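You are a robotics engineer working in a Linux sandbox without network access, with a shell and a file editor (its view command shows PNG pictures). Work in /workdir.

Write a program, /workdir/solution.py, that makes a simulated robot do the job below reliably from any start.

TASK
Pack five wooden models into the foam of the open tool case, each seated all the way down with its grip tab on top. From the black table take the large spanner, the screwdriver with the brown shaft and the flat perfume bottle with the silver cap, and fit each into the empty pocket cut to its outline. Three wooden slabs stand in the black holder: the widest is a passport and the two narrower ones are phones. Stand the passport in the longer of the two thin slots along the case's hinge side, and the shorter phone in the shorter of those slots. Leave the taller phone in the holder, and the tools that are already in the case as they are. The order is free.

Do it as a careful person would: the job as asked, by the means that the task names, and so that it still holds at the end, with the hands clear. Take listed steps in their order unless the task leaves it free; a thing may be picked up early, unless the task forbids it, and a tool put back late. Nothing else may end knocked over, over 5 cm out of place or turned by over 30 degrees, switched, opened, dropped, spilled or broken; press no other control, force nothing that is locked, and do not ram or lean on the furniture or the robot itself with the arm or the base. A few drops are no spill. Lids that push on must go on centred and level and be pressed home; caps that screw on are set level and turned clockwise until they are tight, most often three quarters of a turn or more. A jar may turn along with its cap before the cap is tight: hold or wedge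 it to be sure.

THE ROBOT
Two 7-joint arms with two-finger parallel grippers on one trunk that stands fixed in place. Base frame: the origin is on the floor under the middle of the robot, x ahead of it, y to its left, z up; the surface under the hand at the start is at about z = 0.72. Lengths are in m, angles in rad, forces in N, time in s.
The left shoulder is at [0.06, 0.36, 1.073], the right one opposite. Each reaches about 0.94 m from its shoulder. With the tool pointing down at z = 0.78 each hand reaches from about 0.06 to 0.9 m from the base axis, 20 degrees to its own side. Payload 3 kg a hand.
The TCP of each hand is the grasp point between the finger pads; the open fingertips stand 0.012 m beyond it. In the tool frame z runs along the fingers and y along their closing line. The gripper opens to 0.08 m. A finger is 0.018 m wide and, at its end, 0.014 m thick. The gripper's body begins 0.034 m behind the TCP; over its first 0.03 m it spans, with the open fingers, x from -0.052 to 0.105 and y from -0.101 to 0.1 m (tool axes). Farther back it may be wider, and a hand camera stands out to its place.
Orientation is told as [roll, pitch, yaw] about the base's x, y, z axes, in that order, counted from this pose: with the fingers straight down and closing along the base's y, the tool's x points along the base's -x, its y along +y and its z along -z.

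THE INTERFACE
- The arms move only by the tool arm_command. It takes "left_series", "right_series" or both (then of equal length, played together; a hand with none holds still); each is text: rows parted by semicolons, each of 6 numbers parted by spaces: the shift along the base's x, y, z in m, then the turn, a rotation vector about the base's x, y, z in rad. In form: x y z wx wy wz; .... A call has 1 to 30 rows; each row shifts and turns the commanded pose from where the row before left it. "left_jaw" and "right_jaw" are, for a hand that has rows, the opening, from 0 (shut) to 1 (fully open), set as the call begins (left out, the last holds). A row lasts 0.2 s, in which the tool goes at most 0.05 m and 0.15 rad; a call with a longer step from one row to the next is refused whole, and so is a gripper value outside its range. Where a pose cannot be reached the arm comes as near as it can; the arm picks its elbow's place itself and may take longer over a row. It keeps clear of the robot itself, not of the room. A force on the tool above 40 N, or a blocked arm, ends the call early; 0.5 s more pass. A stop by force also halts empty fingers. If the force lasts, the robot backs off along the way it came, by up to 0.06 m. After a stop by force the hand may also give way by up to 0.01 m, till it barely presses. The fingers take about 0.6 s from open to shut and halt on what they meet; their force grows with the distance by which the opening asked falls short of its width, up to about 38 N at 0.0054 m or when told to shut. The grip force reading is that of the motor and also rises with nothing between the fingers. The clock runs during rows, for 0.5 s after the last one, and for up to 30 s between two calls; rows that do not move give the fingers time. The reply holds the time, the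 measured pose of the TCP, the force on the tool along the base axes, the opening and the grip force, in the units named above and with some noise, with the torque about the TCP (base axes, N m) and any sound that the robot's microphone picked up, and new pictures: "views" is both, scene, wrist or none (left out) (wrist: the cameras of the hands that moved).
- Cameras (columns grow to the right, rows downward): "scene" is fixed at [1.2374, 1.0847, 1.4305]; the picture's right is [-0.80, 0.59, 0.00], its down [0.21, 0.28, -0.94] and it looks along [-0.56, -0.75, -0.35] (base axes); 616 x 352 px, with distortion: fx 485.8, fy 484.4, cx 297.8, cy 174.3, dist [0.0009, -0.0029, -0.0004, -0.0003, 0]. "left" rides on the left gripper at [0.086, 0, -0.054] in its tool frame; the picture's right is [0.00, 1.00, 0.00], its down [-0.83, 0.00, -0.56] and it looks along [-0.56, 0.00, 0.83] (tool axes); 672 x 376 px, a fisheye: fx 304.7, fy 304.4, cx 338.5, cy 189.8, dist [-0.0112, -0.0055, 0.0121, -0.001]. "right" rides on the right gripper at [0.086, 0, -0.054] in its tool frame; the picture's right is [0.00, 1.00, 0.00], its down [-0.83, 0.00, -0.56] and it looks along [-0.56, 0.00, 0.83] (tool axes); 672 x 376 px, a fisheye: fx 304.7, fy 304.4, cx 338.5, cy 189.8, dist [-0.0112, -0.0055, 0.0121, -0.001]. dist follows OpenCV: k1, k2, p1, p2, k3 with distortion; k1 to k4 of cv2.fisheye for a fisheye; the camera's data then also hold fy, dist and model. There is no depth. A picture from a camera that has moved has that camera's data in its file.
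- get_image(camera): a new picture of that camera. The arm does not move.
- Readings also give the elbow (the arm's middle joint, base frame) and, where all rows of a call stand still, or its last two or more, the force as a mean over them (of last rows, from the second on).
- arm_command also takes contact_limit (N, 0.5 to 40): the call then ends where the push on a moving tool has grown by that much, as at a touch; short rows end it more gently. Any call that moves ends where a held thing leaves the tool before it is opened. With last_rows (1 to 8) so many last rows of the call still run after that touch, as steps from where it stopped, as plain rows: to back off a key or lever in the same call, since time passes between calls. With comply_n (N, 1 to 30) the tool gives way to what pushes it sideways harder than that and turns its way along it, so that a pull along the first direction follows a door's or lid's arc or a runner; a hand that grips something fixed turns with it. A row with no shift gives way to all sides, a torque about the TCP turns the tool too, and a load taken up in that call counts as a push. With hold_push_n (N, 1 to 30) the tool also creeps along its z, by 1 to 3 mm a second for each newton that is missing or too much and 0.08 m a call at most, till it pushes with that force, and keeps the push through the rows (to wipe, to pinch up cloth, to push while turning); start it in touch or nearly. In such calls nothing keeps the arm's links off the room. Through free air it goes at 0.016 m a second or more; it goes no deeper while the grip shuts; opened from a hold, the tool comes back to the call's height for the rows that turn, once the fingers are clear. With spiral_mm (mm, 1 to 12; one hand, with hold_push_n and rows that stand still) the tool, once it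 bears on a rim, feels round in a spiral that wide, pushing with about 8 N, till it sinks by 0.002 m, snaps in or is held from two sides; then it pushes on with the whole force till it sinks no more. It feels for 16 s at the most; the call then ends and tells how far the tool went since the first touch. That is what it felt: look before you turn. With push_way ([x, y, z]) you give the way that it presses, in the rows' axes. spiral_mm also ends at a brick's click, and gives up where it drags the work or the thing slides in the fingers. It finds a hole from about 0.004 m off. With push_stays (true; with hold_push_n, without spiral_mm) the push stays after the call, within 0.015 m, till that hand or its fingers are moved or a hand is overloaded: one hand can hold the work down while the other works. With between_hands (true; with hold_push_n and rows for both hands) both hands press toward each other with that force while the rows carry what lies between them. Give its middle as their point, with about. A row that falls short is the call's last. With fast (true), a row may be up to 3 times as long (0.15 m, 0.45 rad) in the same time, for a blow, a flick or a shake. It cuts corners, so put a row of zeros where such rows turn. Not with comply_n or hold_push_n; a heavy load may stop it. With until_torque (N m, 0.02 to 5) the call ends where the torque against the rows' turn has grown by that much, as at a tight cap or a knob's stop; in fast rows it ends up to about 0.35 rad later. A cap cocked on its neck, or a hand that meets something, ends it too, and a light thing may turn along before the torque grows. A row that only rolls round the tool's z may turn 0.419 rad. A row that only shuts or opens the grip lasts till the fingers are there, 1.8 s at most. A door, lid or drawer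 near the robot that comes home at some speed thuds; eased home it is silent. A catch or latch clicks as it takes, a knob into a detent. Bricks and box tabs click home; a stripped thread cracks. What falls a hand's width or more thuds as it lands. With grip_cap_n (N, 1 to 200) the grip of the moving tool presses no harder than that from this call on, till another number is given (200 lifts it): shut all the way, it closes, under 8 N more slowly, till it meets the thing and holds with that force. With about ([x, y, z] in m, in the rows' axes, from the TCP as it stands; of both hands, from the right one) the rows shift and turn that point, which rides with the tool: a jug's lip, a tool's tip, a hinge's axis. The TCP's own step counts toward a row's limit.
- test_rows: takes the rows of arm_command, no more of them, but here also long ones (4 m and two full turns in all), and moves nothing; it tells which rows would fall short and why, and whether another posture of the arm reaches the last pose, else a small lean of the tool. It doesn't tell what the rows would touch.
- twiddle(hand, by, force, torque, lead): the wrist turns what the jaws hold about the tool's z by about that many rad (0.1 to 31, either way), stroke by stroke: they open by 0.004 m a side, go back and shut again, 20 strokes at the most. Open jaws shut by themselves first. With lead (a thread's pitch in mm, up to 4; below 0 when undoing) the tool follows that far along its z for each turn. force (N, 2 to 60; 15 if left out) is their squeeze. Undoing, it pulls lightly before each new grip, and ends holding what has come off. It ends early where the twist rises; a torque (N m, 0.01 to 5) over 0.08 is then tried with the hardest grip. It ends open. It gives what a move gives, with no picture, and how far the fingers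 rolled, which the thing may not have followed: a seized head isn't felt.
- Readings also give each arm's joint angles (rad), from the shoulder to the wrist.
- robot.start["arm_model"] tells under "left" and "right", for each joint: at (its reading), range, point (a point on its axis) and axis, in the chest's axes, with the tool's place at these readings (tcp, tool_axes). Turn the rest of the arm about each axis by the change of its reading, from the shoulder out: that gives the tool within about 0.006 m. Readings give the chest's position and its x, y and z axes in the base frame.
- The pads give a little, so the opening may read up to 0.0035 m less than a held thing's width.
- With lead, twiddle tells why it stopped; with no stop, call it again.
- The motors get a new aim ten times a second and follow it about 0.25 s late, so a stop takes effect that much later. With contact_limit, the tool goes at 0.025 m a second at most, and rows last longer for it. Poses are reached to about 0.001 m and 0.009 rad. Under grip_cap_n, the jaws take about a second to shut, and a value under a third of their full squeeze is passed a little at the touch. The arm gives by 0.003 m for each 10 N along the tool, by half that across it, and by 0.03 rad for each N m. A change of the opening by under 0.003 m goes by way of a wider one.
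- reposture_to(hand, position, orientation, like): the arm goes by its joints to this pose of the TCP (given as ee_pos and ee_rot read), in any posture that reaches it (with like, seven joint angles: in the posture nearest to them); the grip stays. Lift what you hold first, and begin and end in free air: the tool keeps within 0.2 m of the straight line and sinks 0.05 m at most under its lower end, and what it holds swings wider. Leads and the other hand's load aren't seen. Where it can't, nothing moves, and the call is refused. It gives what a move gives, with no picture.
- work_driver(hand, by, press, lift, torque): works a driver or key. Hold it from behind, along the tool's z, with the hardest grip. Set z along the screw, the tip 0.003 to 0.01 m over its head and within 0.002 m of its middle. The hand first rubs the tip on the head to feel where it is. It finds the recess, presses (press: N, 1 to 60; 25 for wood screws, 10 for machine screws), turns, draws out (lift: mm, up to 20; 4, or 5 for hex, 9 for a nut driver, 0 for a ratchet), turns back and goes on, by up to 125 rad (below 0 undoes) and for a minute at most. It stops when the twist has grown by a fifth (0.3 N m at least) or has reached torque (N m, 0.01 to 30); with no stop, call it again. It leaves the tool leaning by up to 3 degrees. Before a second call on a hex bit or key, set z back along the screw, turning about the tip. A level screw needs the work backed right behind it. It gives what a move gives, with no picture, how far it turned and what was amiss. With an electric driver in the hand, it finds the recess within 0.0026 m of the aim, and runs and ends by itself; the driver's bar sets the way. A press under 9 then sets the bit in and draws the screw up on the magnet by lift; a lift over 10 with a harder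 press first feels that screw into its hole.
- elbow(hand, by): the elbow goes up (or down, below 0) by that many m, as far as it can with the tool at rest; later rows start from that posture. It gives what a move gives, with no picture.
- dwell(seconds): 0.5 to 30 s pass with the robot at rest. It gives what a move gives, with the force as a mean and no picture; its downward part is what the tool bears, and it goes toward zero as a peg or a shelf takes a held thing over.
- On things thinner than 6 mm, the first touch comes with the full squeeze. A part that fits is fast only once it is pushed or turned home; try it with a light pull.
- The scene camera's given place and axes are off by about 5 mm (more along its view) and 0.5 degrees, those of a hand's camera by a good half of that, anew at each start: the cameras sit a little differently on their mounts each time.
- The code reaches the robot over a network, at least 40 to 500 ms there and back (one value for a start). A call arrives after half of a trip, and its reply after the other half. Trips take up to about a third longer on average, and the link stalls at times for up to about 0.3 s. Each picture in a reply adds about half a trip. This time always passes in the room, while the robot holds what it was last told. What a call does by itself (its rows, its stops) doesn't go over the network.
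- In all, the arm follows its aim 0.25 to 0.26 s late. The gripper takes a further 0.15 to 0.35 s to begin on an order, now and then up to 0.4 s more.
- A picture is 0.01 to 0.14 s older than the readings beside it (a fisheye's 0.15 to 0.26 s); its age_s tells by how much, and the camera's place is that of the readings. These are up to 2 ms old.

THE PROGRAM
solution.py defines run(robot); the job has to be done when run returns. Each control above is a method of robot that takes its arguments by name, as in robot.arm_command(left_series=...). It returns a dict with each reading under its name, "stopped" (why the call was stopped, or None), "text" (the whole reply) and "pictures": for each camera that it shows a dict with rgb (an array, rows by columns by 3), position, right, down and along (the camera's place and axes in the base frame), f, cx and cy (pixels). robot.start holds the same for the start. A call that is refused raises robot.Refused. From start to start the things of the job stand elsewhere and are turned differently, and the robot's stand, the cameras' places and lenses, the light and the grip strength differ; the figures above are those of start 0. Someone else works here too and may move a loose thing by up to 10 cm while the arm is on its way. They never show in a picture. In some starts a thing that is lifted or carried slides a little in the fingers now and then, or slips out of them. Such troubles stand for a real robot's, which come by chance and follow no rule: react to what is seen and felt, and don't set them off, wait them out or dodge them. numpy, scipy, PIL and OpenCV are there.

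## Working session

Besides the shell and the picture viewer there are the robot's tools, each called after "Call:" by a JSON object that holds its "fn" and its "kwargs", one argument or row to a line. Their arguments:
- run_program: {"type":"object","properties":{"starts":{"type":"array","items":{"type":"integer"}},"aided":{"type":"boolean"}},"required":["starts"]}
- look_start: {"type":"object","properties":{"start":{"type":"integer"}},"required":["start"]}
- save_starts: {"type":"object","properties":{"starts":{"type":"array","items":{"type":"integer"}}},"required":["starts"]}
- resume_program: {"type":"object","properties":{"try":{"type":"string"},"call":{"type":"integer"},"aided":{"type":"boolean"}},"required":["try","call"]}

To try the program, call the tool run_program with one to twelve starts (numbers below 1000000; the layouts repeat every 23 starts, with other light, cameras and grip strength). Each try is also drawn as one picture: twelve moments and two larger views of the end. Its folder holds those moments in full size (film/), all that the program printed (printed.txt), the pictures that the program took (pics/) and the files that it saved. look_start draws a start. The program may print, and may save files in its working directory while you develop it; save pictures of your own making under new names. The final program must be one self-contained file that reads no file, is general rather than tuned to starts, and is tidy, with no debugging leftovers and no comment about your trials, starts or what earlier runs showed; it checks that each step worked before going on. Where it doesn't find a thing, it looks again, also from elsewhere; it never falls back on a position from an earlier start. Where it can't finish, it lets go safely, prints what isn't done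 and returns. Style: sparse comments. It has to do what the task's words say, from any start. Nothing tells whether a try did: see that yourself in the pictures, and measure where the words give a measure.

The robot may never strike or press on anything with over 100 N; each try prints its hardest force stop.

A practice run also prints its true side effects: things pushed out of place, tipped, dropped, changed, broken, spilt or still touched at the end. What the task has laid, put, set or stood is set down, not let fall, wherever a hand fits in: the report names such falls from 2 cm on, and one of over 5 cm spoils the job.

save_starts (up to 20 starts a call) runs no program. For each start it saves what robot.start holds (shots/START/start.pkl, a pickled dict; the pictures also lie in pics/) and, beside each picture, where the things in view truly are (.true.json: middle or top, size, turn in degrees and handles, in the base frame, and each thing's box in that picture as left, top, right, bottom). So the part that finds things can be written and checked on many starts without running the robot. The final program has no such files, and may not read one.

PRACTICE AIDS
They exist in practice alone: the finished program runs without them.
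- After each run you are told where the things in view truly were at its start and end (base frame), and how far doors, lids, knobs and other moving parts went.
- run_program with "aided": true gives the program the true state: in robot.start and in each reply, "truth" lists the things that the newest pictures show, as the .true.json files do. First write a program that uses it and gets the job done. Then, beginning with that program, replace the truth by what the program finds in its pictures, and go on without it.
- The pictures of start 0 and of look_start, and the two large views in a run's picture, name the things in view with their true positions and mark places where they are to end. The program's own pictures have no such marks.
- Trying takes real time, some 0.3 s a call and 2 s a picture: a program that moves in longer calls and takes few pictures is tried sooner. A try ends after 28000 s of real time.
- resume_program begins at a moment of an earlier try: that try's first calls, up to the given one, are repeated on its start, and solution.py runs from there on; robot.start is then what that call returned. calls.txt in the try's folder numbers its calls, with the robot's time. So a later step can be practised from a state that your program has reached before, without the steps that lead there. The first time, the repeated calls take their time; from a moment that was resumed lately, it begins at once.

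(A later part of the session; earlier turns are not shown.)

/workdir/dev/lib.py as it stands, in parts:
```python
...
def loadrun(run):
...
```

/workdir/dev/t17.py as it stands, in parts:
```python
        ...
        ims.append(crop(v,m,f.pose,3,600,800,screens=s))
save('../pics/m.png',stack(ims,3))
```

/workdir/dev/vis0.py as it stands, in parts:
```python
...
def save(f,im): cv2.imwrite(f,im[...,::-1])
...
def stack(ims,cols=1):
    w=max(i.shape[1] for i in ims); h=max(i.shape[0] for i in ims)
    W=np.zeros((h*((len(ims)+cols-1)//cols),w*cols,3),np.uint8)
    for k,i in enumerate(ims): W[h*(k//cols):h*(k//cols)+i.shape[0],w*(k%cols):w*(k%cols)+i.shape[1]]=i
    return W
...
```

```bash
cd /workdir; for s in 1 2 9; do echo == $s; grep -v '^  fit' runs/007_start$s/printed.txt | uniq | cut -c1-190 | head -120; done
```

```text
== 1
CAL right (862.4 -176.5 927.9|0.0 0.0 0.1) [ 1.1  3.3 -2. ] [-3.8 -1.6 -0.7] 1.095
CAL left (862.3 -177.0 928.2|0.0 0.0 -0.1) [-0.2  2.4 -1.3] [-1.1 -0.5 -4.9] 1.024
FOUND 18 6 0.72 e bottle (298.6 -41.5 720.3|0.0 0.0 -91.6) [0.59, 0.91, 0.45, 0.22, 0.42] true-est [ 0.4 -0.5  0.1] yaw -73.0 tilt 90
FOUND 18 6 0.72 passport (359.3 -212.5 743.7|-0.7 0.1 90.1) [0.93, 0.69, 0.56, 0.65, 0.55] true-est [-0.5 -0.7 -0.1] yaw -90.0 tilt 0
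FOUND 18 6 0.72 rt phone (358.0 -356.1 744.0|0.0 0.0 89.8) [0.86, 0.71, 0.7, 0.68, 0.68] true-est [-0.1  0.  -0.3] yaw -90.0 tilt 0
FOUND 18 6 0.72 ewdriver (353.4 395.7 720.1|0.0 0.0 -37.3) [0.88, 0.88, 0.44, 0.44, 0.22] true-est [-0.4  0.3 -0.6] yaw -37.0 tilt 0
FOUND 18 6 0.72  spanner (426.6 8.4 720.0|-0.1 0.0 -90.0) [0.96, 0.22, 0.73, 0.21, 0.22] true-est [ 0.4 -0.4 -0.5] yaw -90.0 tilt 0
FOUND 18 6 0.72 ll phone (385.5 -356.0 744.0|0.2 0.1 90.1) [0.88, 0.6, 0.75, 0.58, 0.79] true-est [ 0.1 -0.1 -0.3] yaw -90.0 tilt 0
PLAN 18 perfume bottle right side yaw 180 tilt 20 (-205.8 -77.1 -24.0|0.0 0.0 -90.0) t 70.8 cpu 2
   call 21 reposture_to
   shut 27 0.0067 24.4 [-0.5, -0.8, 0.4]
   feel 35 True -0.1 1.5 -0.3 -0.5 -0.1 0.3 [-0.1, -0.6, -0.1]
PLAN 37 passport right side yaw 0 tilt 20 (-198.2 -151.5 -85.0|0.0 0.0 180.0) t 125.7 cpu 3
   shut 43 0.0066 24.2 [0.1, -0.8, -0.3]
   feel 49 True -0.9 0.2 0.0 -0.1 0.1 0.3 [-0.2, 0.2, 0.2]
PLAN 51 short phone left ENDS yaw 270 tilt -20 (-502.7 -35.5 -184.3|-0.0 0.0 90.1) t 165.0 cpu 3
   shut 59 0.0417 24.2 [-0.3, 0.6, -0.1]
   feel 67 True -0.2 -0.2 0.1 -0.2 0.2 0.1 [0.1, -0.3, 0.6]
PLAN 69 short phone right side yaw 0 tilt 20 (-91.9 -150.9 -110.0|0.0 0.0 180.0) t 213.6 cpu 3
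   call 72 reposture_to
   shut 77 0.0068 23.7 [0.0, -0.1, 0.7]
   feel 84 True 0.2 -0.2 -1.3 -0.0 -0.2 -0.2 [1.0, -0.9, -0.7]
PLAN 86 screwdriver left side yaw 0 tilt 35 (-137.0 131.3 -30.0|0.0 0.0 180.0) t 260.1 cpu 2
   call 89 reposture_to
   shut 94 0.0069 23.8 [-0.1, 0.0, -0.1]
   case 97 0.9 0.7 0.1 -0.0 0.0 0.2
   feel 102 True 0.8 0.2 1.0 -0.1 -0.4 0.2 [0.2, -0.6, -0.8]
PLAN 104 large spanner right ENDS yaw 90 tilt -0 (-124.4 58.9 -16.0|0.0 0.0 0.6) t 306.2 cpu 3
   call 107 reposture_to
   shut 113 0.058 24.2 [-0.3, 0.1, 0.0]
   case 116 0.9 1.7 -0.0 0.0 -0.0 0.4
   case 117 -0.1 -0.9 -0.1 -0.0 -0.0 -0.3
   feel 121 True -1.1 1.1 -0.1 -0.0 0.0 0.3 [0.2, 0.1, 0.1]
calls 125 pictures 48 cpu 58 clock 360.9 wall 566 per call/s/pic [0.77 0.84 1.99]
== 2
CAL right (912.8 -78.0 928.6|0.0 0.0 -0.4) [0.9 0.5 5.5] [0.2 1.1 5.8] 1.075
CAL left (912.6 -77.1 928.6|0.0 -0.0 -0.1) [-2.   3.2 -5.6] [2.  1.1 1.5] 1.087
FOUND 18 6 0.72 e bottle (349.6 58.1 720.6|-0.0 0.0 -91.7) [0.58, 0.86, 0.26, 0.26, 0.31] true-est [-0.6  0.9 -0.2] yaw -73.0 tilt 90
FOUND 18 6 0.72 passport None [0.5, 0.68, 0.51, 0.5, 0.53] 
FOUND 18 6 0.72 rt phone (407.2 -256.3 744.0|0.2 0.0 89.6) [0.58, 0.86, 0.62, 0.65, 0.58] true-est [ 0.5  0.3 -0.3] yaw -90.0 tilt 0
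FOUND 18 6 0.72 ewdriver (364.8 449.1 720.0|-0.0 0.0 -126.8) [0.94, 0.56, 0.54, 0.35, 0.3] true-est [ 0.2  0.9 -0.5] yaw -127.0 tilt 0
FOUND 18 6 0.72  spanner None [0.22, 0.23, 0.23, 0.23, 0.23] 
FOUND 18 6 0.72 ll phone (435.7 -256.8 743.9|0.0 0.1 89.9) [0.88, 0.7, 0.58, 0.54, 0.88] true@16-est [ 0.2  0.6 -0.2] yaw -90.0 tilt 0
FOUND 20 2 0.93 passport None [0.11] 
FOUND 20 2 0.93  spanner None [0.32] 
FOUND 28 12 0.72 passport (408.2 -112.5 743.9|0.1 0.1 90.0) [0.84, 0.57, 0.59, 0.48, 0.43] true-est [-0.4  0.4 -0.2] yaw -90.0 tilt 0
FOUND 28 12 0.72  spanner (353.4 187.8 719.9|-0.0 -0.0 2.0) [0.93, 0.74, 0.93, 0.36, 0.35] true-est [-0.4  0.2 -0.4] yaw 2.0 tilt 0
PLAN 28 perfume bottle right side yaw 180 tilt 20 (-205.8 -77.1 -24.0|0.0 0.0 -90.0) t 139.8 cpu 3
   call 31 reposture_to
   shut 36 0.0067 20.8 [-0.2, 0.2, 0.5]
   STOP 39 stopped in row 9 (right hand): the held thing left the tool; the commanded pose is now the [0.3304, 0.5605, 1.2203] [0.5079, -0.0221, 1.0583]
   SOUND 39 ['heard: thud']
SETBACK 39 stopped in row 9 (right hand): the held thing left the tool; the commanded pose is now the measured 
FOUND 42 2 0.72 e bottle (422.8 51.1 718.5|-0.3 1.4 -80.0) [0.93, 0.59, 0.76, 0.15, 0.33, 0.21, 0.21, 0.95] true-est [-0.1 -0.6  1.9] yaw -65.0 tilt 90
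PLAN 42 perfume bottle right side yaw 180 tilt 20 (-205.8 -77.1 -24.0|0.0 0.0 -90.0) t 190.1 cpu 3
   shut 50 0.0068 20.7 [0.4, 0.3, 0.2]
   SOUND 52 ['heard: thud, thud']
   STOP 53 stopped in row 3 (right hand): the held thing left the tool; the commanded pose is now the [0.3314, 0.5591, 1.2203] [0.4455, 0.0455, 1.0204]
SETBACK 53 stopped in row 3 (right hand): the held thing left the tool; the commanded pose is now the measured 
PLAN 54 perfume bottle right side yaw 180 tilt 20 (-205.8 -77.1 -24.0|0.0 0.0 -90.0) t 218.2 cpu 3
SETBACK 56 the perfume bottle is not where it was
FOUND 60 2 0.72 e bottle (385.6 116.3 720.0|-0.0 -0.0 116.5) [0.25, 0.22, 0.39, 0.32, 0.61, 0.73, 0.19, 0.27, 0.49] true-est [  9.4 -19.3   0.4] yaw -38.0 tilt 90
PLAN 60 perfume bottle right side yaw 180 tilt 20 (-205.8 -77.1 -24.0|0.0 0.0 -90.0) t 244.0 cpu 3
   shut 67 0.0067 21.2 [-0.5, 1.3, 1.5]
   feel 75 True 0.3 -0.0 23.9 -0.1 0.4 0.4 [0.7, -0.1, -0.1]
   feel 81 True 1.1 0.1 22.8 0.4 -0.2 0.3 [0.3, 0.7, -0.9]
   feel 87 True -0.0 -0.1 23.7 0.0 0.2 0.2 [-0.5, 0.2, -0.2]
   feel 91 True 0.7 0.6 22.9 0.1 -0.2 0.1 [0.8, 0.8, 0.8]
   feel 97 True -0.2 -1.0 23.9 0.1 -0.4 0.3 [-0.1, -0.1, -0.6]
   feel 103 True 0.6 0.6 24.0 -0.2 0.1 -0.2 [0.6, 0.3, -0.3]
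SETBACK 104 the perfume bottle does not go down into its place
   STOP 106 stopped in row 27 (right hand): the held thing left the tool; the commanded pose is now th [0.3309, 0.5606, 1.22] [0.3913, 0.1026, 0.9108]
   SOUND 106 ['heard: thud']
SETBACK 106 stopped in row 27 (right hand): the held thing left the tool; the commanded pose is now the measured
PLAN 107 passport right side yaw 0 tilt 5 (-198.2 -151.5 -85.0|0.0 0.0 180.0) t 345.2 cpu 3
   shut 114 0.0066 21.4 [-0.2, 0.0, 0.9]
   feel 122 True 0.1 0.0 -0.1 0.1 0.2 -0.2 [0.2, -0.6, -0.2]
PLAN 124 short phone left ENDS yaw 270 tilt -20 (-504.8 -37.5 -184.4|-0.0 0.0 90.3) t 386.7 cpu 4
   call 128 reposture_to
   shut 133 0.0416 21.0 [-0.4, 0.3, 0.2]
   STOP 141 stopped in row 12 (left hand): the held thing left the tool; the commanded pose is now the [0.4075, -0.1149, 0.9162] [0.3313, -0.558, 1.2207]
   feel 141 True 1.0 -1.1 18.9 0.1 -0.0 -0.0 [0.1, -0.1, -1.3]
SETBACK 141 the short phone left the fingers
FOUND 146 2 0.72 rt phone (408.4 -113.6 744.0|-0.5 0.0 89.8) [0.86, 0.52, 0.62, 0.24, 0.5, 0.52, 0.48, 0.28, 0.24, 0.2, 0.48, 0.14, 0.16] true-est [-0.7 -0.4 -0.3] yaw -90.0 tilt 0
PLAN 146 short phone right side yaw 0 tilt 10 (-91.9 -150.9 -110.0|0.0 0.0 180.0) t 449.7 cpu 3
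   call 148 reposture_to
   shut 152 0.0068 20.9 [0.1, -0.7, -1.1]
   feel 160 True 0.2 0.4 5.8 -0.0 0.1 -0.1 [0.1, 0.6, 0.6]
PLAN 162 screwdriver left side yaw 0 tilt -0 (-470.0 380.0 -208.0|0.0 0.0 -150.0) t 493.8 cpu 10
   shut 170 0.0069 21.0 [0.6, 0.6, -0.9]
   case 173 0.0 0.0 0.0 0.0 0.0 0.0
   case 174 0.0 0.0 0.0 0.0 0.0 0.0
   feel 178 True -0.4 -0.7 -0.2 0.1 0.1 0.1 [0.9, -1.2, -0.4]
PLAN 180 screwdriver left side yaw 0 tilt 20 (-137.0 131.3 -30.0|0.0 0.0 180.0) t 546.1 cpu 2
   call 182 reposture_to
   shut 186 0.0068 21.1 [0.2, 0.1, 1.4]
   feel 194 True 0.6 0.6 0.5 -0.2 0.0 0.1 [0.2, -0.4, -0.2]
PLAN 196 large spanner right side yaw 180 tilt 15 (-124.4 58.9 -16.0|0.0 0.0 0.6) t 587.7 cpu 3
   call 199 reposture_to
   shut 203 0.0068 20.9 [0.4, -0.1, -0.2]
SETBACK 204 the large spanner cannot be carried in this grip
   case 206 0.0 0.0 0.0 0.0 0.0 0.0
   case 207 0.0 0.0 0.0 0.0 0.0 0.0
   feel 211 True 0.9 0.5 0.6 0.0 -0.2 0.1 [0.0, 0.9, -0.8]
PLAN 213 large spanner right side yaw 0 tilt -15 (-124.4 58.9 -16.0|0.0 0.0 0.6) t 633.1 cpu 2
   shut 218 0.0067 21.2 [0.0, -0.4, 0.2]
   feel 226 True 0.7 0.0 0.9 -0.0 -0.3 0.1 [0.2, -0.2, -0.4]
   case 229 -0.0 -1.0 0.1 -0.0 0.0 -0.0
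PLAN 229 perfume bottle right side yaw 180 tilt 20 (-205.8 -77.1 -24.0|0.0 0.0 -90.0) t 674.3 cpu 3
   call 231 reposture_to
SETBACK 232 the perfume bottle is not where it was
FOUND 236 2 0.72 e bottle None [0.34, 0.31, 0.19, 0.48, 0.75, 0.2, 0.33, 0.53] 
FOUND 244 6 0.72 e bottle (454.3 88.7 720.2|-0.0 0.0 -42.1) [0.63, 0.64, 0.91, 0.27, 0.64, 0.29, 0.36, 0.61, 0.64] true-est [-1.3  0.3  0.2] yaw -23.0 tilt 90
PLAN 244 perfume bottle right side yaw 180 tilt 20 (-205.8 -77.1 -24.0|0.0 0.0 -90.0) t 735.6 cpu 2
   shut 250 0.0067 21.2 [-0.6, -0.4, 0.3]
   feel 258 True 0.2 1.4 0.5 -0.0 -0.3 -0.1 [-0.4, 0.6, 0.3]
calls 262 pictures 103 cpu 135 clock 788.3 wall 1152 per call/s/pic [0.93 0.74 1.69]
== 9
CAL right (912.7 -127.3 928.3|-0.0 0.0 -0.1) [ 0.2  0.5 -7.7] [2.5 2.7 1.1] 1.013
CAL left (912.7 -126.0 928.3|-0.0 0.0 0.2) [-2.6  0.   5. ] [3.3 3.4 1. ] 1.016
FOUND 18 6 0.72 e bottle (349.5 7.9 720.3|0.0 -0.0 -91.6) [0.89, 0.58, 0.22, 0.24, 0.18] true-est [-0.5  1.1  0.1] yaw -73.0 tilt 90
FOUND 18 6 0.72 passport (411.4 -162.4 743.8|-1.2 0.0 90.3) [0.84, 0.74, 0.58, 0.55, 0.6] true-est [-1.9  0.3 -0.1] yaw -90.0 tilt 0
FOUND 18 6 0.72 rt phone (410.3 -306.2 744.0|-0.9 -0.0 89.1) [0.71, 0.61, 0.72, 0.65, 0.67] true-est [-1.2  0.2 -0.3] yaw -90.0 tilt 0
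FOUND 18 6 0.72 ewdriver (423.5 336.1 719.9|-0.0 0.0 10.5) [0.84, 0.52, 0.58, 0.28, 0.21] true-est [-0.5 -0.1 -0.4] yaw 10.0 tilt 0
FOUND 18 6 0.72  spanner (531.4 75.4 719.3|0.0 0.0 -58.7) [0.91, 0.74, 0.74, 0.91, 0.22] true-est [-0.5 -0.4  0.2] yaw -59.0 tilt 0
FOUND 18 6 0.72 ll phone (439.6 -306.2 743.9|-1.1 0.0 90.3) [0.51, 0.83, 0.7, 0.58, 0.49] true@16-est [-2.   0.2 -0.2] yaw -90.0 tilt 0
PLAN 18 perfume bottle right side yaw 180 tilt 20 (-205.8 -77.1 -24.0|0.0 0.0 -90.0) t 73.1 cpu 2
   call 21 reposture_to
   shut 28 0.0065 28.7 [0.1, -0.1, -0.3]
   feel 36 True 0.8 0.0 0.4 -0.4 -0.3 -0.3 [0.6, 0.2, -0.1]
PLAN 38 passport right side yaw 0 tilt 5 (-198.2 -151.5 -85.0|0.0 0.0 180.0) t 132.3 cpu 3
   shut 45 0.0068 29.1 [0.1, -0.7, 0.8]
   feel 53 True 0.5 -0.6 0.0 0.1 0.0 0.3 [1.3, -0.5, -0.2]
PLAN 55 short phone left ENDS yaw 270 tilt -20 (-501.1 -35.5 -184.1|0.0 -0.0 90.4) t 174.1 cpu 3
   call 59 reposture_to
   shut 67 0.0416 28.9 [0.3, -0.2, 0.9]
   feel 75 True 1.4 0.6 0.2 0.1 0.2 0.1 [0.5, -0.4, 0.8]
PLAN 77 short phone right side yaw 0 tilt 10 (-91.9 -150.9 -110.0|0.0 0.0 180.0) t 226.7 cpu 5
   shut 85 0.0066 28.7 [0.8, -0.2, 0.1]
   feel 93 True -0.4 -1.6 0.1 0.1 0.1 0.0 [0.3, 0.2, -0.3]
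PLAN 95 screwdriver left side yaw 0 tilt 30 (-137.0 131.3 -30.0|0.0 0.0 180.0) t 278.0 cpu 2
   shut 104 0.0068 29.3 [-0.1, -0.6, -0.2]
   case 108 1.3 -1.9 0.3 -0.0 0.0 0.0
   feel 113 True 0.2 0.8 0.5 -0.2 -0.4 -0.1 [-0.2, 0.4, -1.1]
SETBACK 115 no grip serves to move the large spanner
   case 117 -1.3 0.2 -0.1 -0.0 0.0 0.1
SETBACK 117 no grip serves to move the large spanner
SETBACK 118 no grip serves to move the large spanner
Not done: the large spanner is not packed (no grip serves to move the large spanner).
calls 120 pictures 45 cpu 134 clock 425.0 wall 662 per call/s/pic [1.19 0.7  1.57]
```

```bash
cd /workdir/dev && cat > t19.py <<'E'
from lib import *
cams,cases,V,F=loadrun(sys.argv[1]); ims=[]
for v in V.values():
    if v.call in map(int,sys.argv[2:]):
        m=np.clip((v.wood / (v.rgb[..., 0] + 40) - 0.09) / 0.07, 0, 1)
        im=v.picture['rgb'].copy(); cv2.putText(im,str(v.call),(4,16),0,.6,(255,255,0))
        ims+=[im,(m[...,None]*[255,255,255]).astype(np.uint8)]
print([(v.call,v.h[0]) for v in V.values()][:30])
save('../pics/m.png',stack(ims,4)[::1,::1])
E
python t19.py 007_start2 7 8 15 16 17 18 235 236
```

```text
[(0, 'r'), (0, 'l'), (2, 'r'), (3, 'r'), (4, 'r'), (5, 'r'), (6, 'r'), (7, 'r'), (8, 'r'), (10, 'l'), (11, 'l'), (12, 'l'), (13, 'l'), (14, 'l'), (15, 'l'), (16, 'l'), (17, 'l'), (18, 'l'), (19, 'l'), (20, 'l'), (22, 'r'), (23, 'r'), (25, 'l'), (26, 'l'), (27, 'l'), (28, 'l'), (33, 'r'), (37, 'r'), (39, 'r'), (41, 'r')]
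```

View /workdir/pics/m.png

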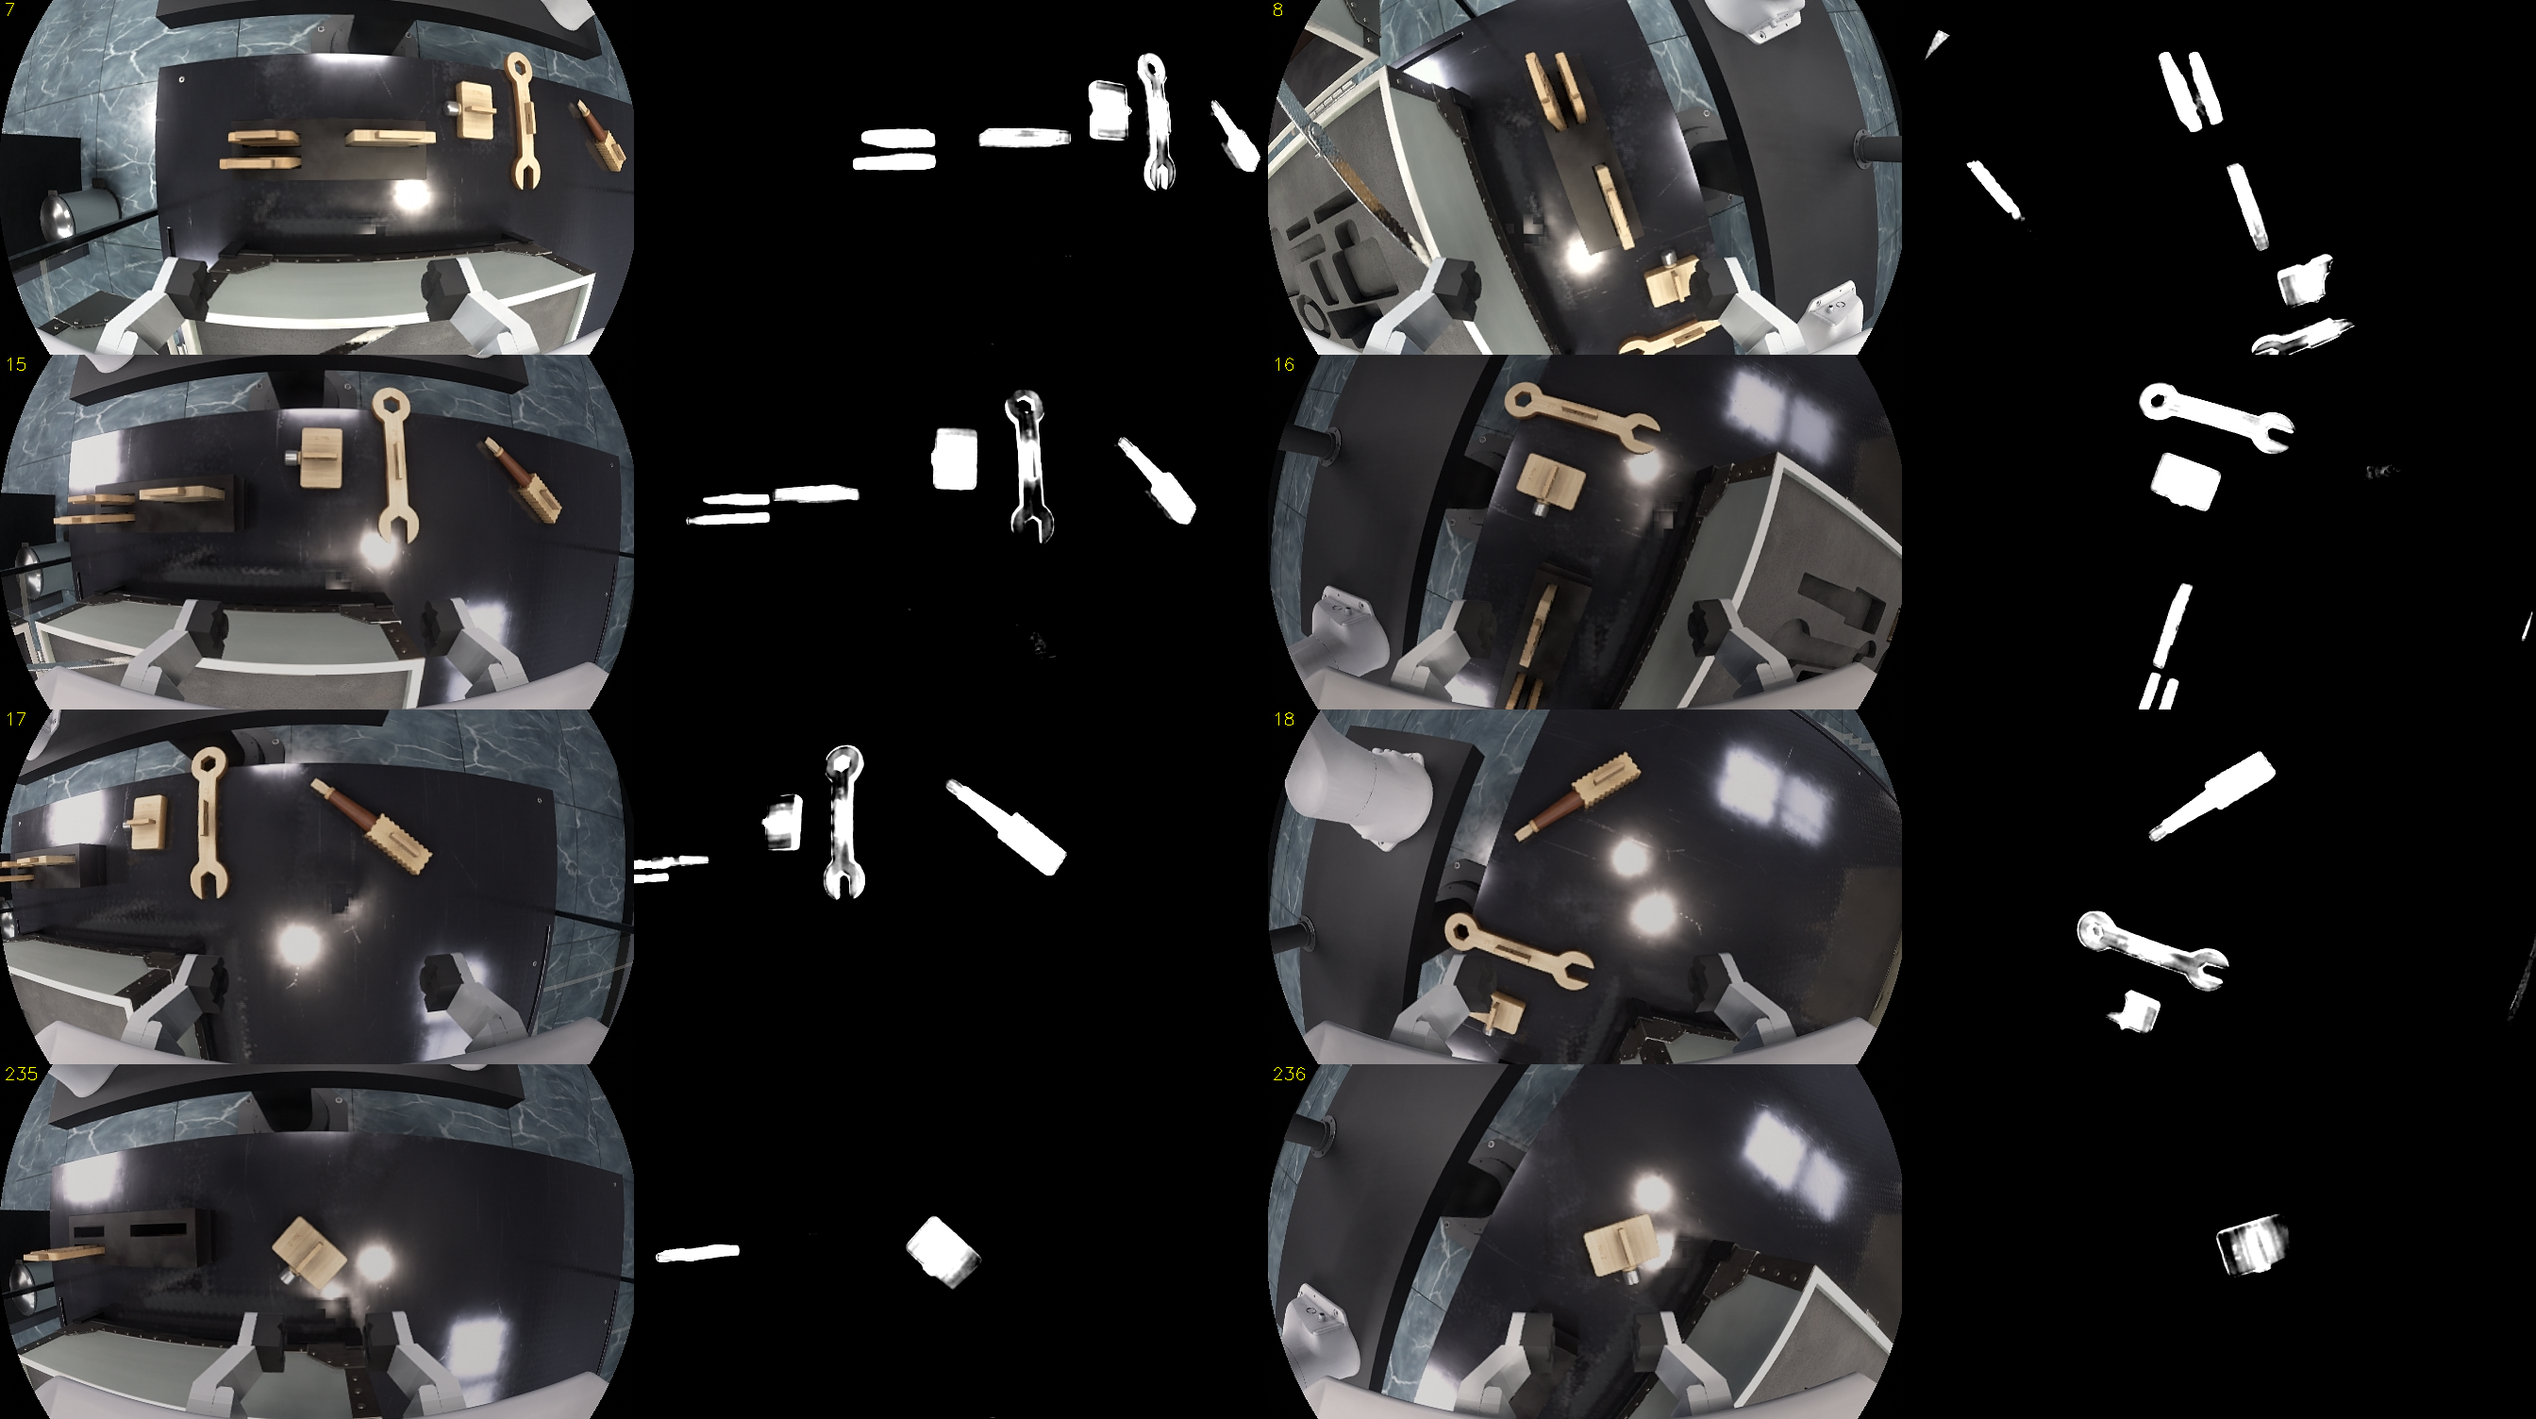

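```bash
cd /workdir && wc -l src/*.py dev/*.py && cat src/a_geometry.py src/b_models.py
```

```text
   191 src/a_geometry.py
   135 src/b_models.py
   243 src/c_vision.py
   211 src/d_arm.py
    94 src/e_hand.py
   524 src/f_job.py
    76 dev/aid.py
    31 dev/ba.py
    51 dev/ba2.py
    49 dev/ba3.py
    56 dev/ba4.py
    27 dev/base.py
     4 dev/build.py
    46 dev/fitshapes.py
    42 dev/lib.py
    11 dev/mont.py
    42 dev/plan_test.py
    23 dev/shapes_fit.py
    22 dev/t1.py
    12 dev/t10.py
    10 dev/t11.py
    17 dev/t12.py
     6 dev/t13.py
     9 dev/t14.py
     9 dev/t15.py
    24 dev/t16.py
    12 dev/t17.py
    13 dev/t18.py
     9 dev/t19.py
    20 dev/t2.py
    12 dev/t3.py
     9 dev/t4.py
    28 dev/t5.py
    28 dev/t6.py
    21 dev/t7.py
     9 dev/t8.py
     9 dev/t9.py
    64 dev/vis0.py
  2199 total
"""Packs the spanner, screwdriver, perfume bottle, passport and short phone into the foam of the tool case.

The hand cameras are calibrated on the foam, and every model is located by fitting its known outline to the
pictures. Grips and routes are chosen by simulating the arm among the things found.
"""
import collections
import contextlib
import functools
import itertools

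import cv2
import numpy as np
from scipy.spatial.transform import Rotation

MM = 1e-3
DEG = np.pi / 180
TABLE_Z = 0.72
X, Y, Z = np.eye(3)


# ---------------------------------------------------------------- geometry

def pose(position=(0, 0, 0), rotvec=(0, 0, 0)):
    position, rotvec = np.broadcast_arrays(np.asarray(position, float), np.asarray(rotvec, float))
    frame = np.zeros(position.shape[:-1] + (4, 4))
    frame[..., :3, :3] = Rotation.from_rotvec(np.array(rotvec).reshape(-1, 3)).as_matrix().reshape(frame.shape[:-2] + (3, 3))
    frame[..., :3, 3] = position
    frame[..., 3, 3] = 1
    return frame


def turn(axis, angle):
    return pose(rotvec=np.multiply.outer(angle, axis))


def inverse(frame):
    return np.linalg.inv(frame)


def carry(frame, points):
    return points @ np.swapaxes(frame[..., :3, :3], -1, -2) + frame[..., None, :3, 3]


def origin(frame):
    return frame[..., :3, 3]


def shifted(frame, offset):
    return pose(offset) @ frame


def rotvec(matrix):
    matrix = matrix[..., :3, :3]
    return Rotation.from_matrix(matrix.reshape(-1, 3, 3)).as_rotvec().reshape(matrix.shape[:-2] + (3,))


def difference(start, end):
    """Shift and turn, in base axes, that lead from one pose to another."""
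    spin = rotvec(end[..., :3, :3] @ np.swapaxes(start[..., :3, :3], -1, -2))
    return np.concatenate([origin(end) - origin(start), spin], -1)


def heading(frame):
    return np.arctan2(frame[..., 1, 0], frame[..., 0, 0])


def norm(vectors):
    return np.linalg.norm(vectors, axis=-1)


def unit(vectors):
    return vectors / (norm(vectors)[..., None] + 1e-12)


def dot(a, b):
    return (a * b).sum(-1)


class Boxes:
    """A set of oriented boxes."""

    def __init__(self, frames=(), halves=()):
        self.frames = np.reshape(frames, (-1, 4, 4))
        self.halves = np.reshape(halves, (-1, 3))

    @classmethod
    def spanning(cls, *spans):
        """Each span is x0, x1, y0, y1, z0, z1 in mm."""
        spans = np.reshape(spans, (-1, 3, 2)) * MM
        return cls(pose(spans.mean(2)), np.ptp(spans, axis=2) / 2)

    def __add__(self, other):
        return Boxes(np.concatenate([self.frames, other.frames]), np.concatenate([self.halves, other.halves]))

    def at(self, frame):
        return Boxes(frame @ self.frames, self.halves)

    def grown(self, margin):
        return Boxes(self.frames, np.maximum(self.halves + margin, 0))

    def distance(self, points, cap=0.16):
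        """Signed distance of each point to the nearest box, up to the cap."""
        flat = np.ascontiguousarray(points.reshape(-1, 3).T, np.float32)
        nearest = np.full(flat.shape[1], cap, np.float32)
        extents = (abs(self.frames[:, :3, :3]) @ self.halves[..., None])[..., 0] + cap
        near = ((origin(self.frames) + extents > flat.min(1)) & (origin(self.frames) - extents < flat.max(1))).all(1)
        for frame, half in zip(inverse(self.frames[near]).astype(np.float32), self.halves[near].astype(np.float32)):
            excess = abs(frame[:3, :3] @ flat + frame[:3, 3:]) - half[:, None]
            inside = np.minimum(excess.max(0), 0)
            nearest = np.minimum(nearest, np.sqrt(np.square(np.maximum(excess, 0)).sum(0)) + inside)
        return nearest.reshape(points.shape[:-1])

    def hide(self, eye, points):
        """Whether a box lies between the eye and each point."""
        rays = np.ascontiguousarray((points - eye).reshape(-1, 3).T, np.float32)
        hidden = np.zeros(rays.shape[1], bool)
        if hidden.size and len(self.halves):
            to_box = inverse(self.frames)
            corners = np.array([(0, 0, 0), *itertools.product(*zip(rays.min(1), rays.max(1)))])
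            hull = carry(to_box, eye + corners).astype(np.float32)
            near = ((hull.min(1) < self.halves) & (hull.max(1) > -self.halves)).all(1)
            for axes, start, half in zip(to_box[near, :3, :3], hull[near, 0, :, None], self.halves[near, :, None]):
                pace = 1 / (axes.astype(np.float32) @ rays + 1e-9)
                middle, reach = -start * pace, half.astype(np.float32) * abs(pace)
                hidden |= (middle - reach).max(0).clip(0) < np.minimum((middle + reach).min(0), 1)
        return hidden.reshape(points.shape[:-1])

    def skin(self, spacing):
        """Points that cover the faces of the boxes."""
        points = []
        for frame, half in zip(self.frames, self.halves):
            grid = np.array(list(itertools.product(*(np.linspace(-1, 1, int(2 * h / spacing) + 2) for h in half))))
            points.append(carry(frame, grid[abs(grid).max(1) == 1] * half))
        return np.concatenate(points)


def arc(x, y, radius, start=0, end=352.5):
    angles = np.linspace(start, end, int(abs(end - start) / 7.5 * min(1, (radius / 30) ** 0.5)) + 2) * DEG
    return np.c_[x + radius * np.cos(angles), y + radius * np.sin(angles)]


def rounded(x0, x1, y0, y1, radius=0.0):
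    if not radius:
        return np.array([(x1, y1), (x0, y1), (x0, y0), (x1, y0)], float)
    centres = rounded(x0 + radius, x1 - radius, y0 + radius, y1 - radius)
    return np.concatenate([arc(x, y, radius, 90 * k, 90 * k + 90) for k, (x, y) in enumerate(centres)])


def mirrored(half):
    """Completes an outline, given for y > 0 from +x to -x, by its mirror image."""
    half = np.vstack(half)
    return np.concatenate([half, (half * (1, -1))[half[:, 1] > 1e-6][::-1]])


def walk(outline, spacing):
    """Evenly spread points of a closed outline, with the direction at each."""
    sides = np.roll(outline, -1, 0) - outline
    reached = np.r_[0, np.cumsum(norm(sides))]
    count = round(reached[-1] / spacing)
    places = (np.arange(count) + 0.5) * reached[-1] / count
    side = np.searchsorted(reached, places) - 1
    directions = unit(sides)[side]
    return outline[side] + directions * (places - reached[side])[:, None], directions


WOOD, GROOVE, METAL = range(3)


def prism(outline, z0, z1, frame=np.eye(4), taper=1.0, kind=WOOD, spacing=2.5, ends=(0, 1)):
    """Edge samples of an extruded outline (mm, anticlockwise).

    Each row holds the point, the edge's direction, the normals of the two faces that meet there, and the kind.
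    """
    rows = []

    def add(xy, share, direction, first, second):
        xy, share = np.asarray(xy), np.broadcast_to(share, len(xy))
        points = np.c_[xy * (1 + (taper - 1) * share)[:, None], z0 + (z1 - z0) * share] * MM
        vectors = [np.broadcast_to(v, points.shape) @ frame[:3, :3].T for v in (direction, first, second)]
        rows.append(np.c_[carry(frame, points), *vectors, np.full(len(points), kind)])

    points, directions = walk(outline, spacing)
    directions = np.c_[directions, np.zeros(len(points))]
    for end in ends:
        add(points, end, directions, (2 * end - 1) * Z, np.cross(directions, Z))
    sides = np.c_[unit(np.roll(outline, -1, 0) - outline), np.zeros(len(outline))]
    count = max(8, round((z1 - z0) / spacing))
    for corner, before, after in zip(outline, np.roll(sides, 1, 0), sides):
        if z1 - z0 > 4 and np.cross(before, after)[2] > 0:
            add(np.tile(corner, (count, 1)), (np.arange(count) + 0.5) / count, Z, np.cross(before, Z), np.cross(after, Z))
    return np.concatenate(rows)


# ---------------------------------------------------------------- the things (mm)

ALONG_X = pose(rotvec=(0, np.pi / 2, 0))
UPRIGHT = pose(rotvec=(np.pi / 2, 0, 0))
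FOAM_Z = TABLE_Z + 208 * MM
HOLDER_FLOOR_Z = TABLE_Z + 24 * MM
HOLDER_HEIGHT = 79 * MM


def placed(x, y, z, yaw=0.0):
    return pose(np.multiply((x, y, z), MM), Z * yaw * DEG)


def spanner_outline(ring, ring_radius, jaw, jaw_radius, shaft, gap, apex, flank):
    def angle(side, radius):
        return np.arcsin(side / radius) / DEG

    return mirrored([(apex, 0), (flank, gap), arc(jaw, 0, jaw_radius, angle(gap, jaw_radius), 180 - angle(shaft, jaw_radius)),
                     arc(ring, 0, ring_radius, angle(shaft, ring_radius), 180)])


class Foam:
    """The outlines of the pockets. The case's frame lies in the middle of the foam's top, with the hinge toward -y."""

    def __init__(self):
        def groove(outline, frame=np.eye(4)):
            return prism(outline, 0, 0, frame, kind=GROOVE, ends=(1,), spacing=3)

        bottle = groove(rounded(-255.9, -155.6, -100.6, -32, 9.1))
        cap = groove(rounded(-228.9, -182.6, -129.6, -90, 10.2))
        handle = groove(rounded(-151.4, 0, -131.9, -107, 8.7))
        mirror = groove(rounded(-32.3, 114.2, -174.5, -64.1, 22.8))
        self.solid = Boxes()
        self.edges = np.concatenate([
            groove(spanner_outline(-98.5, 35.7, 99.6, 37.1, 19, 10.2, 89.1, 96), placed(-124.4, 58.4, 0, 0.63)),
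            groove(mirrored([(111.4, 11.7), (-4.3, 17.4), (-4.3, 26.2), (-111.3, 26.2)]), placed(-137, 131.3, 0, 180)),
            groove(np.array([(-207.1, -29), (-77.3, -29), (-77.3, 15.1), (-108.1, 15.1), (-108.1, 32.2), (-176.1, 32.2),
                             (-176.1, 15.1), (-207.1, 15.1)])),
            bottle[(bottle[:, 1] > -0.095) | (abs(bottle[:, 0] + 0.2065) > 0.0285)],
            cap[cap[:, 1] < -0.108],
            handle[handle[:, 0] < -0.038],
            mirror[(mirror[:, 0] > -0.025) | (abs(mirror[:, 1] + 0.12) > 0.018)],
            groove(rounded(-128.9, -88.1, -101.9, -37.4, 8.2)),
            groove(rounded(-247.3, -149.2, -160.8, -142.2)),
            groove(rounded(-131.1, -52.8, -159.2, -142.6)),
            groove(rounded(32.6, 101.2, -57.9, 10.6, 21.4))])


def bar(start, end, half):
    start, end = np.multiply(start, MM), np.multiply(end, MM)
    along = unit(end - start)
    frame = pose((start + end) / 2, unit(np.cross(Z, along)) * np.arccos(along[2]))
    return Boxes(frame, (half * MM, half * MM, norm(end - start) / 2))


FOAM = Foam()
CASE = (Boxes.spanning((-342, 342, -258, 244, -163, 0), (-342, -327, -258, 244, 0, 13), (-342, 342, 229, 244, 0, 13),
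                       (-342, 342, -262, -243, 0, 13), (-215, 215, 244, 264, -90, 10), (20, 342, -200, 190, 0, 25),
                       (-352, -290, 192, 254, -209, -100), (-352, -290, -268, -206, -209, -100))
        + Boxes.spanning((-346, 346, -140, 0, 0, 510)).at(placed(0, -262, 13) @ turn(X, 4 * DEG))
        + bar((-324, -45, 0), (-324, -298, 197), 10))
GLASS = Boxes.spanning((-400, 420, 925, 945, -209, 305), (-400, 420, -415, -395, -209, 305))
TABLE_TOP = Boxes.spanning((-650, 420, -390, 930, -300, 100))
TABLE = Boxes(pose((0, 0, TABLE_Z - 0.5)), (3, 3, 0.5))
HOLDER_SLOT = Boxes.spanning((-60, 60, -25, 25, 0, HOLDER_HEIGHT / MM + 2))
TRUNK = Boxes.spanning((-130, 10, -70, 70, 600, 1800), (-60, 145, 275, 445, 600, 1150), (-60, 145, -445, -275, 600, 1150))


class Model:
    """A wooden model: x runs along its grip tab, and z up from its underside."""

    def __init__(self, name, edges, body, tab, seat=None, inset=1):
        self.name, self.seat = name, seat
        self.tab = np.reshape(tab, (3, 2)) * MM
        self.height = self.tab[2, 1]
        self.slab = self.height > 0.1
        self.edges = np.concatenate([*edges, prism(rounded(*tab[:4]), *tab[4:], ends=(1,), spacing=1.5)])
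        self.bulk = Boxes.spanning(*body, tab)
        self.solid = Boxes.spanning(*body).grown(np.multiply((inset, inset, 1), -MM)) + Boxes.spanning(tab).grown(-MM)
        self.points = self.bulk.skin(14 * MM)
        self.pose = None
        self.leads = []
        self.failures = []
        self.rechecked = False


def spanner():
    hexagon = np.array([(15.8 * np.cos(a) - 98.5, 15.8 * np.sin(a)) for a in np.arange(6) * -60 * DEG])
    edges = [prism(spanner_outline(-98.5, 32, 100.7, 33.6, 15.2, 13.8, 85.5, 94.6), 0, 15), prism(hexagon, 0, 15, ends=(1,))]
    plan = [(-83, 86, -15, 15), (-129, -114, -12, 12), (-122, -75, 13, 23), (-122, -75, -23, -13), (-110, -87, 13, 31),
            (-110, -87, -31, -13), (76, 126, 14, 23), (76, 126, -23, -14), (88, 113, 14, 32), (88, 113, -32, -14)]
    return Model('large spanner', edges, [(*p, 0, 15) for p in plan], (-28.2, 28.2, -3.3, 3.3, 15, 37),
                 placed(-124.4, 58.9, -16, 0.63))


def screwdriver():
    def notch(x, y, outward):
        return arc(x + 0.6 * np.cos(outward * DEG), y + 0.6 * np.sin(outward * DEG), 3, outward - 101.5, outward - 258.5)

    front, back, side = -7.6, -108.6, 20.4
    handle = mirrored([notch(front, 0, 0)[4:], notch(front, 12.4, 0), (front, side),
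                       *(notch(x, side, 90) for x in np.linspace(-14.7, -101.5, 10)),
                       (back, side), notch(back, 12.4, 180), notch(back, 0, 180)[:4]])
    edges = [prism(handle, 31.3, 31.3, ends=(1,), spacing=2), prism(rounded(84, 108.4, -7.5, 7.5), 14, 17, ends=(1,)),
             prism(arc(0, 0, 14.1), -5, 76, placed(0, 0, 15.9) @ ALONG_X, taper=0.657, ends=())]
    body = [(back, front, -side, side, 0, 31.3), (-8, 36, -10, 10, 6, 26), (36, 82, -8, 8, 8, 24), (82, 108.4, -7.5, 7.5, 12, 17)]
    return Model('screwdriver', edges, body, (-88, -37, -3.3, 3.3, 31.3, 53), placed(-137, 131.3, -30, 180), inset=3)


def bottle():
    axis = placed(0, 0, 11) @ ALONG_X
    edges = [prism(rounded(-41.5, 19.8, -46.8, 46.8, 5.3), 0, 22), prism(arc(0, 0, 10.1), 19.8, 24.9, axis, ends=(1,)),
             prism(arc(0, 0, 11.5), 26, 44.5, axis, kind=METAL, ends=(1,))]
    body = [(-41.5, 19.8, -46.8, 46.8, 0, 22), (19.8, 44.5, -8.5, 8.5, 2.5, 19.5)]
    return Model('perfume bottle', edges, body, (-33.9, 15.3, -1.4, 5.2, 22, 47.2), placed(-205.8, -77.1, -24, -90))


def slab(name, width, thickness, top, radius, tab, height, seat=None):
    w, t = width / 2, thickness / 2
    edges = [prism(rounded(-w, w, 0, top, radius), -t, t, UPRIGHT)]
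    body = [(radius - w, w - radius, -t, t, 0, top), (-w, w, -t, t, radius, top - radius)]
    return Model(name, edges, body, (-tab / 2, tab / 2, -3.3, 3.3, top, height), seat)


def gripper_boxes(opening):
    gap = opening / 2 / MM
    finger = np.array([(-9, 9, gap, gap + 15, -7, 12), (-10, 10, gap + 5, gap + 21, -16, -5), (-11, 11, gap + 9, gap + 27, -36, -14)])
    other = finger[:, [0, 1, 3, 2, 4, 5]] * (1, 1, -1, -1, 1, 1)
    return Boxes.spanning(*finger, *other, (-24, 24, -101, 101, -50, -34), (-32, 32, -102, 102, -100, -45))


FITTINGS = Boxes.spanning((66, 110, -18, 18, -88, -42), (32, 70, -14, 14, -100, -62), (-52, -32, -15, 15, -75, -38),
                          (-44, 44, -95, 95, -145, -100))
```

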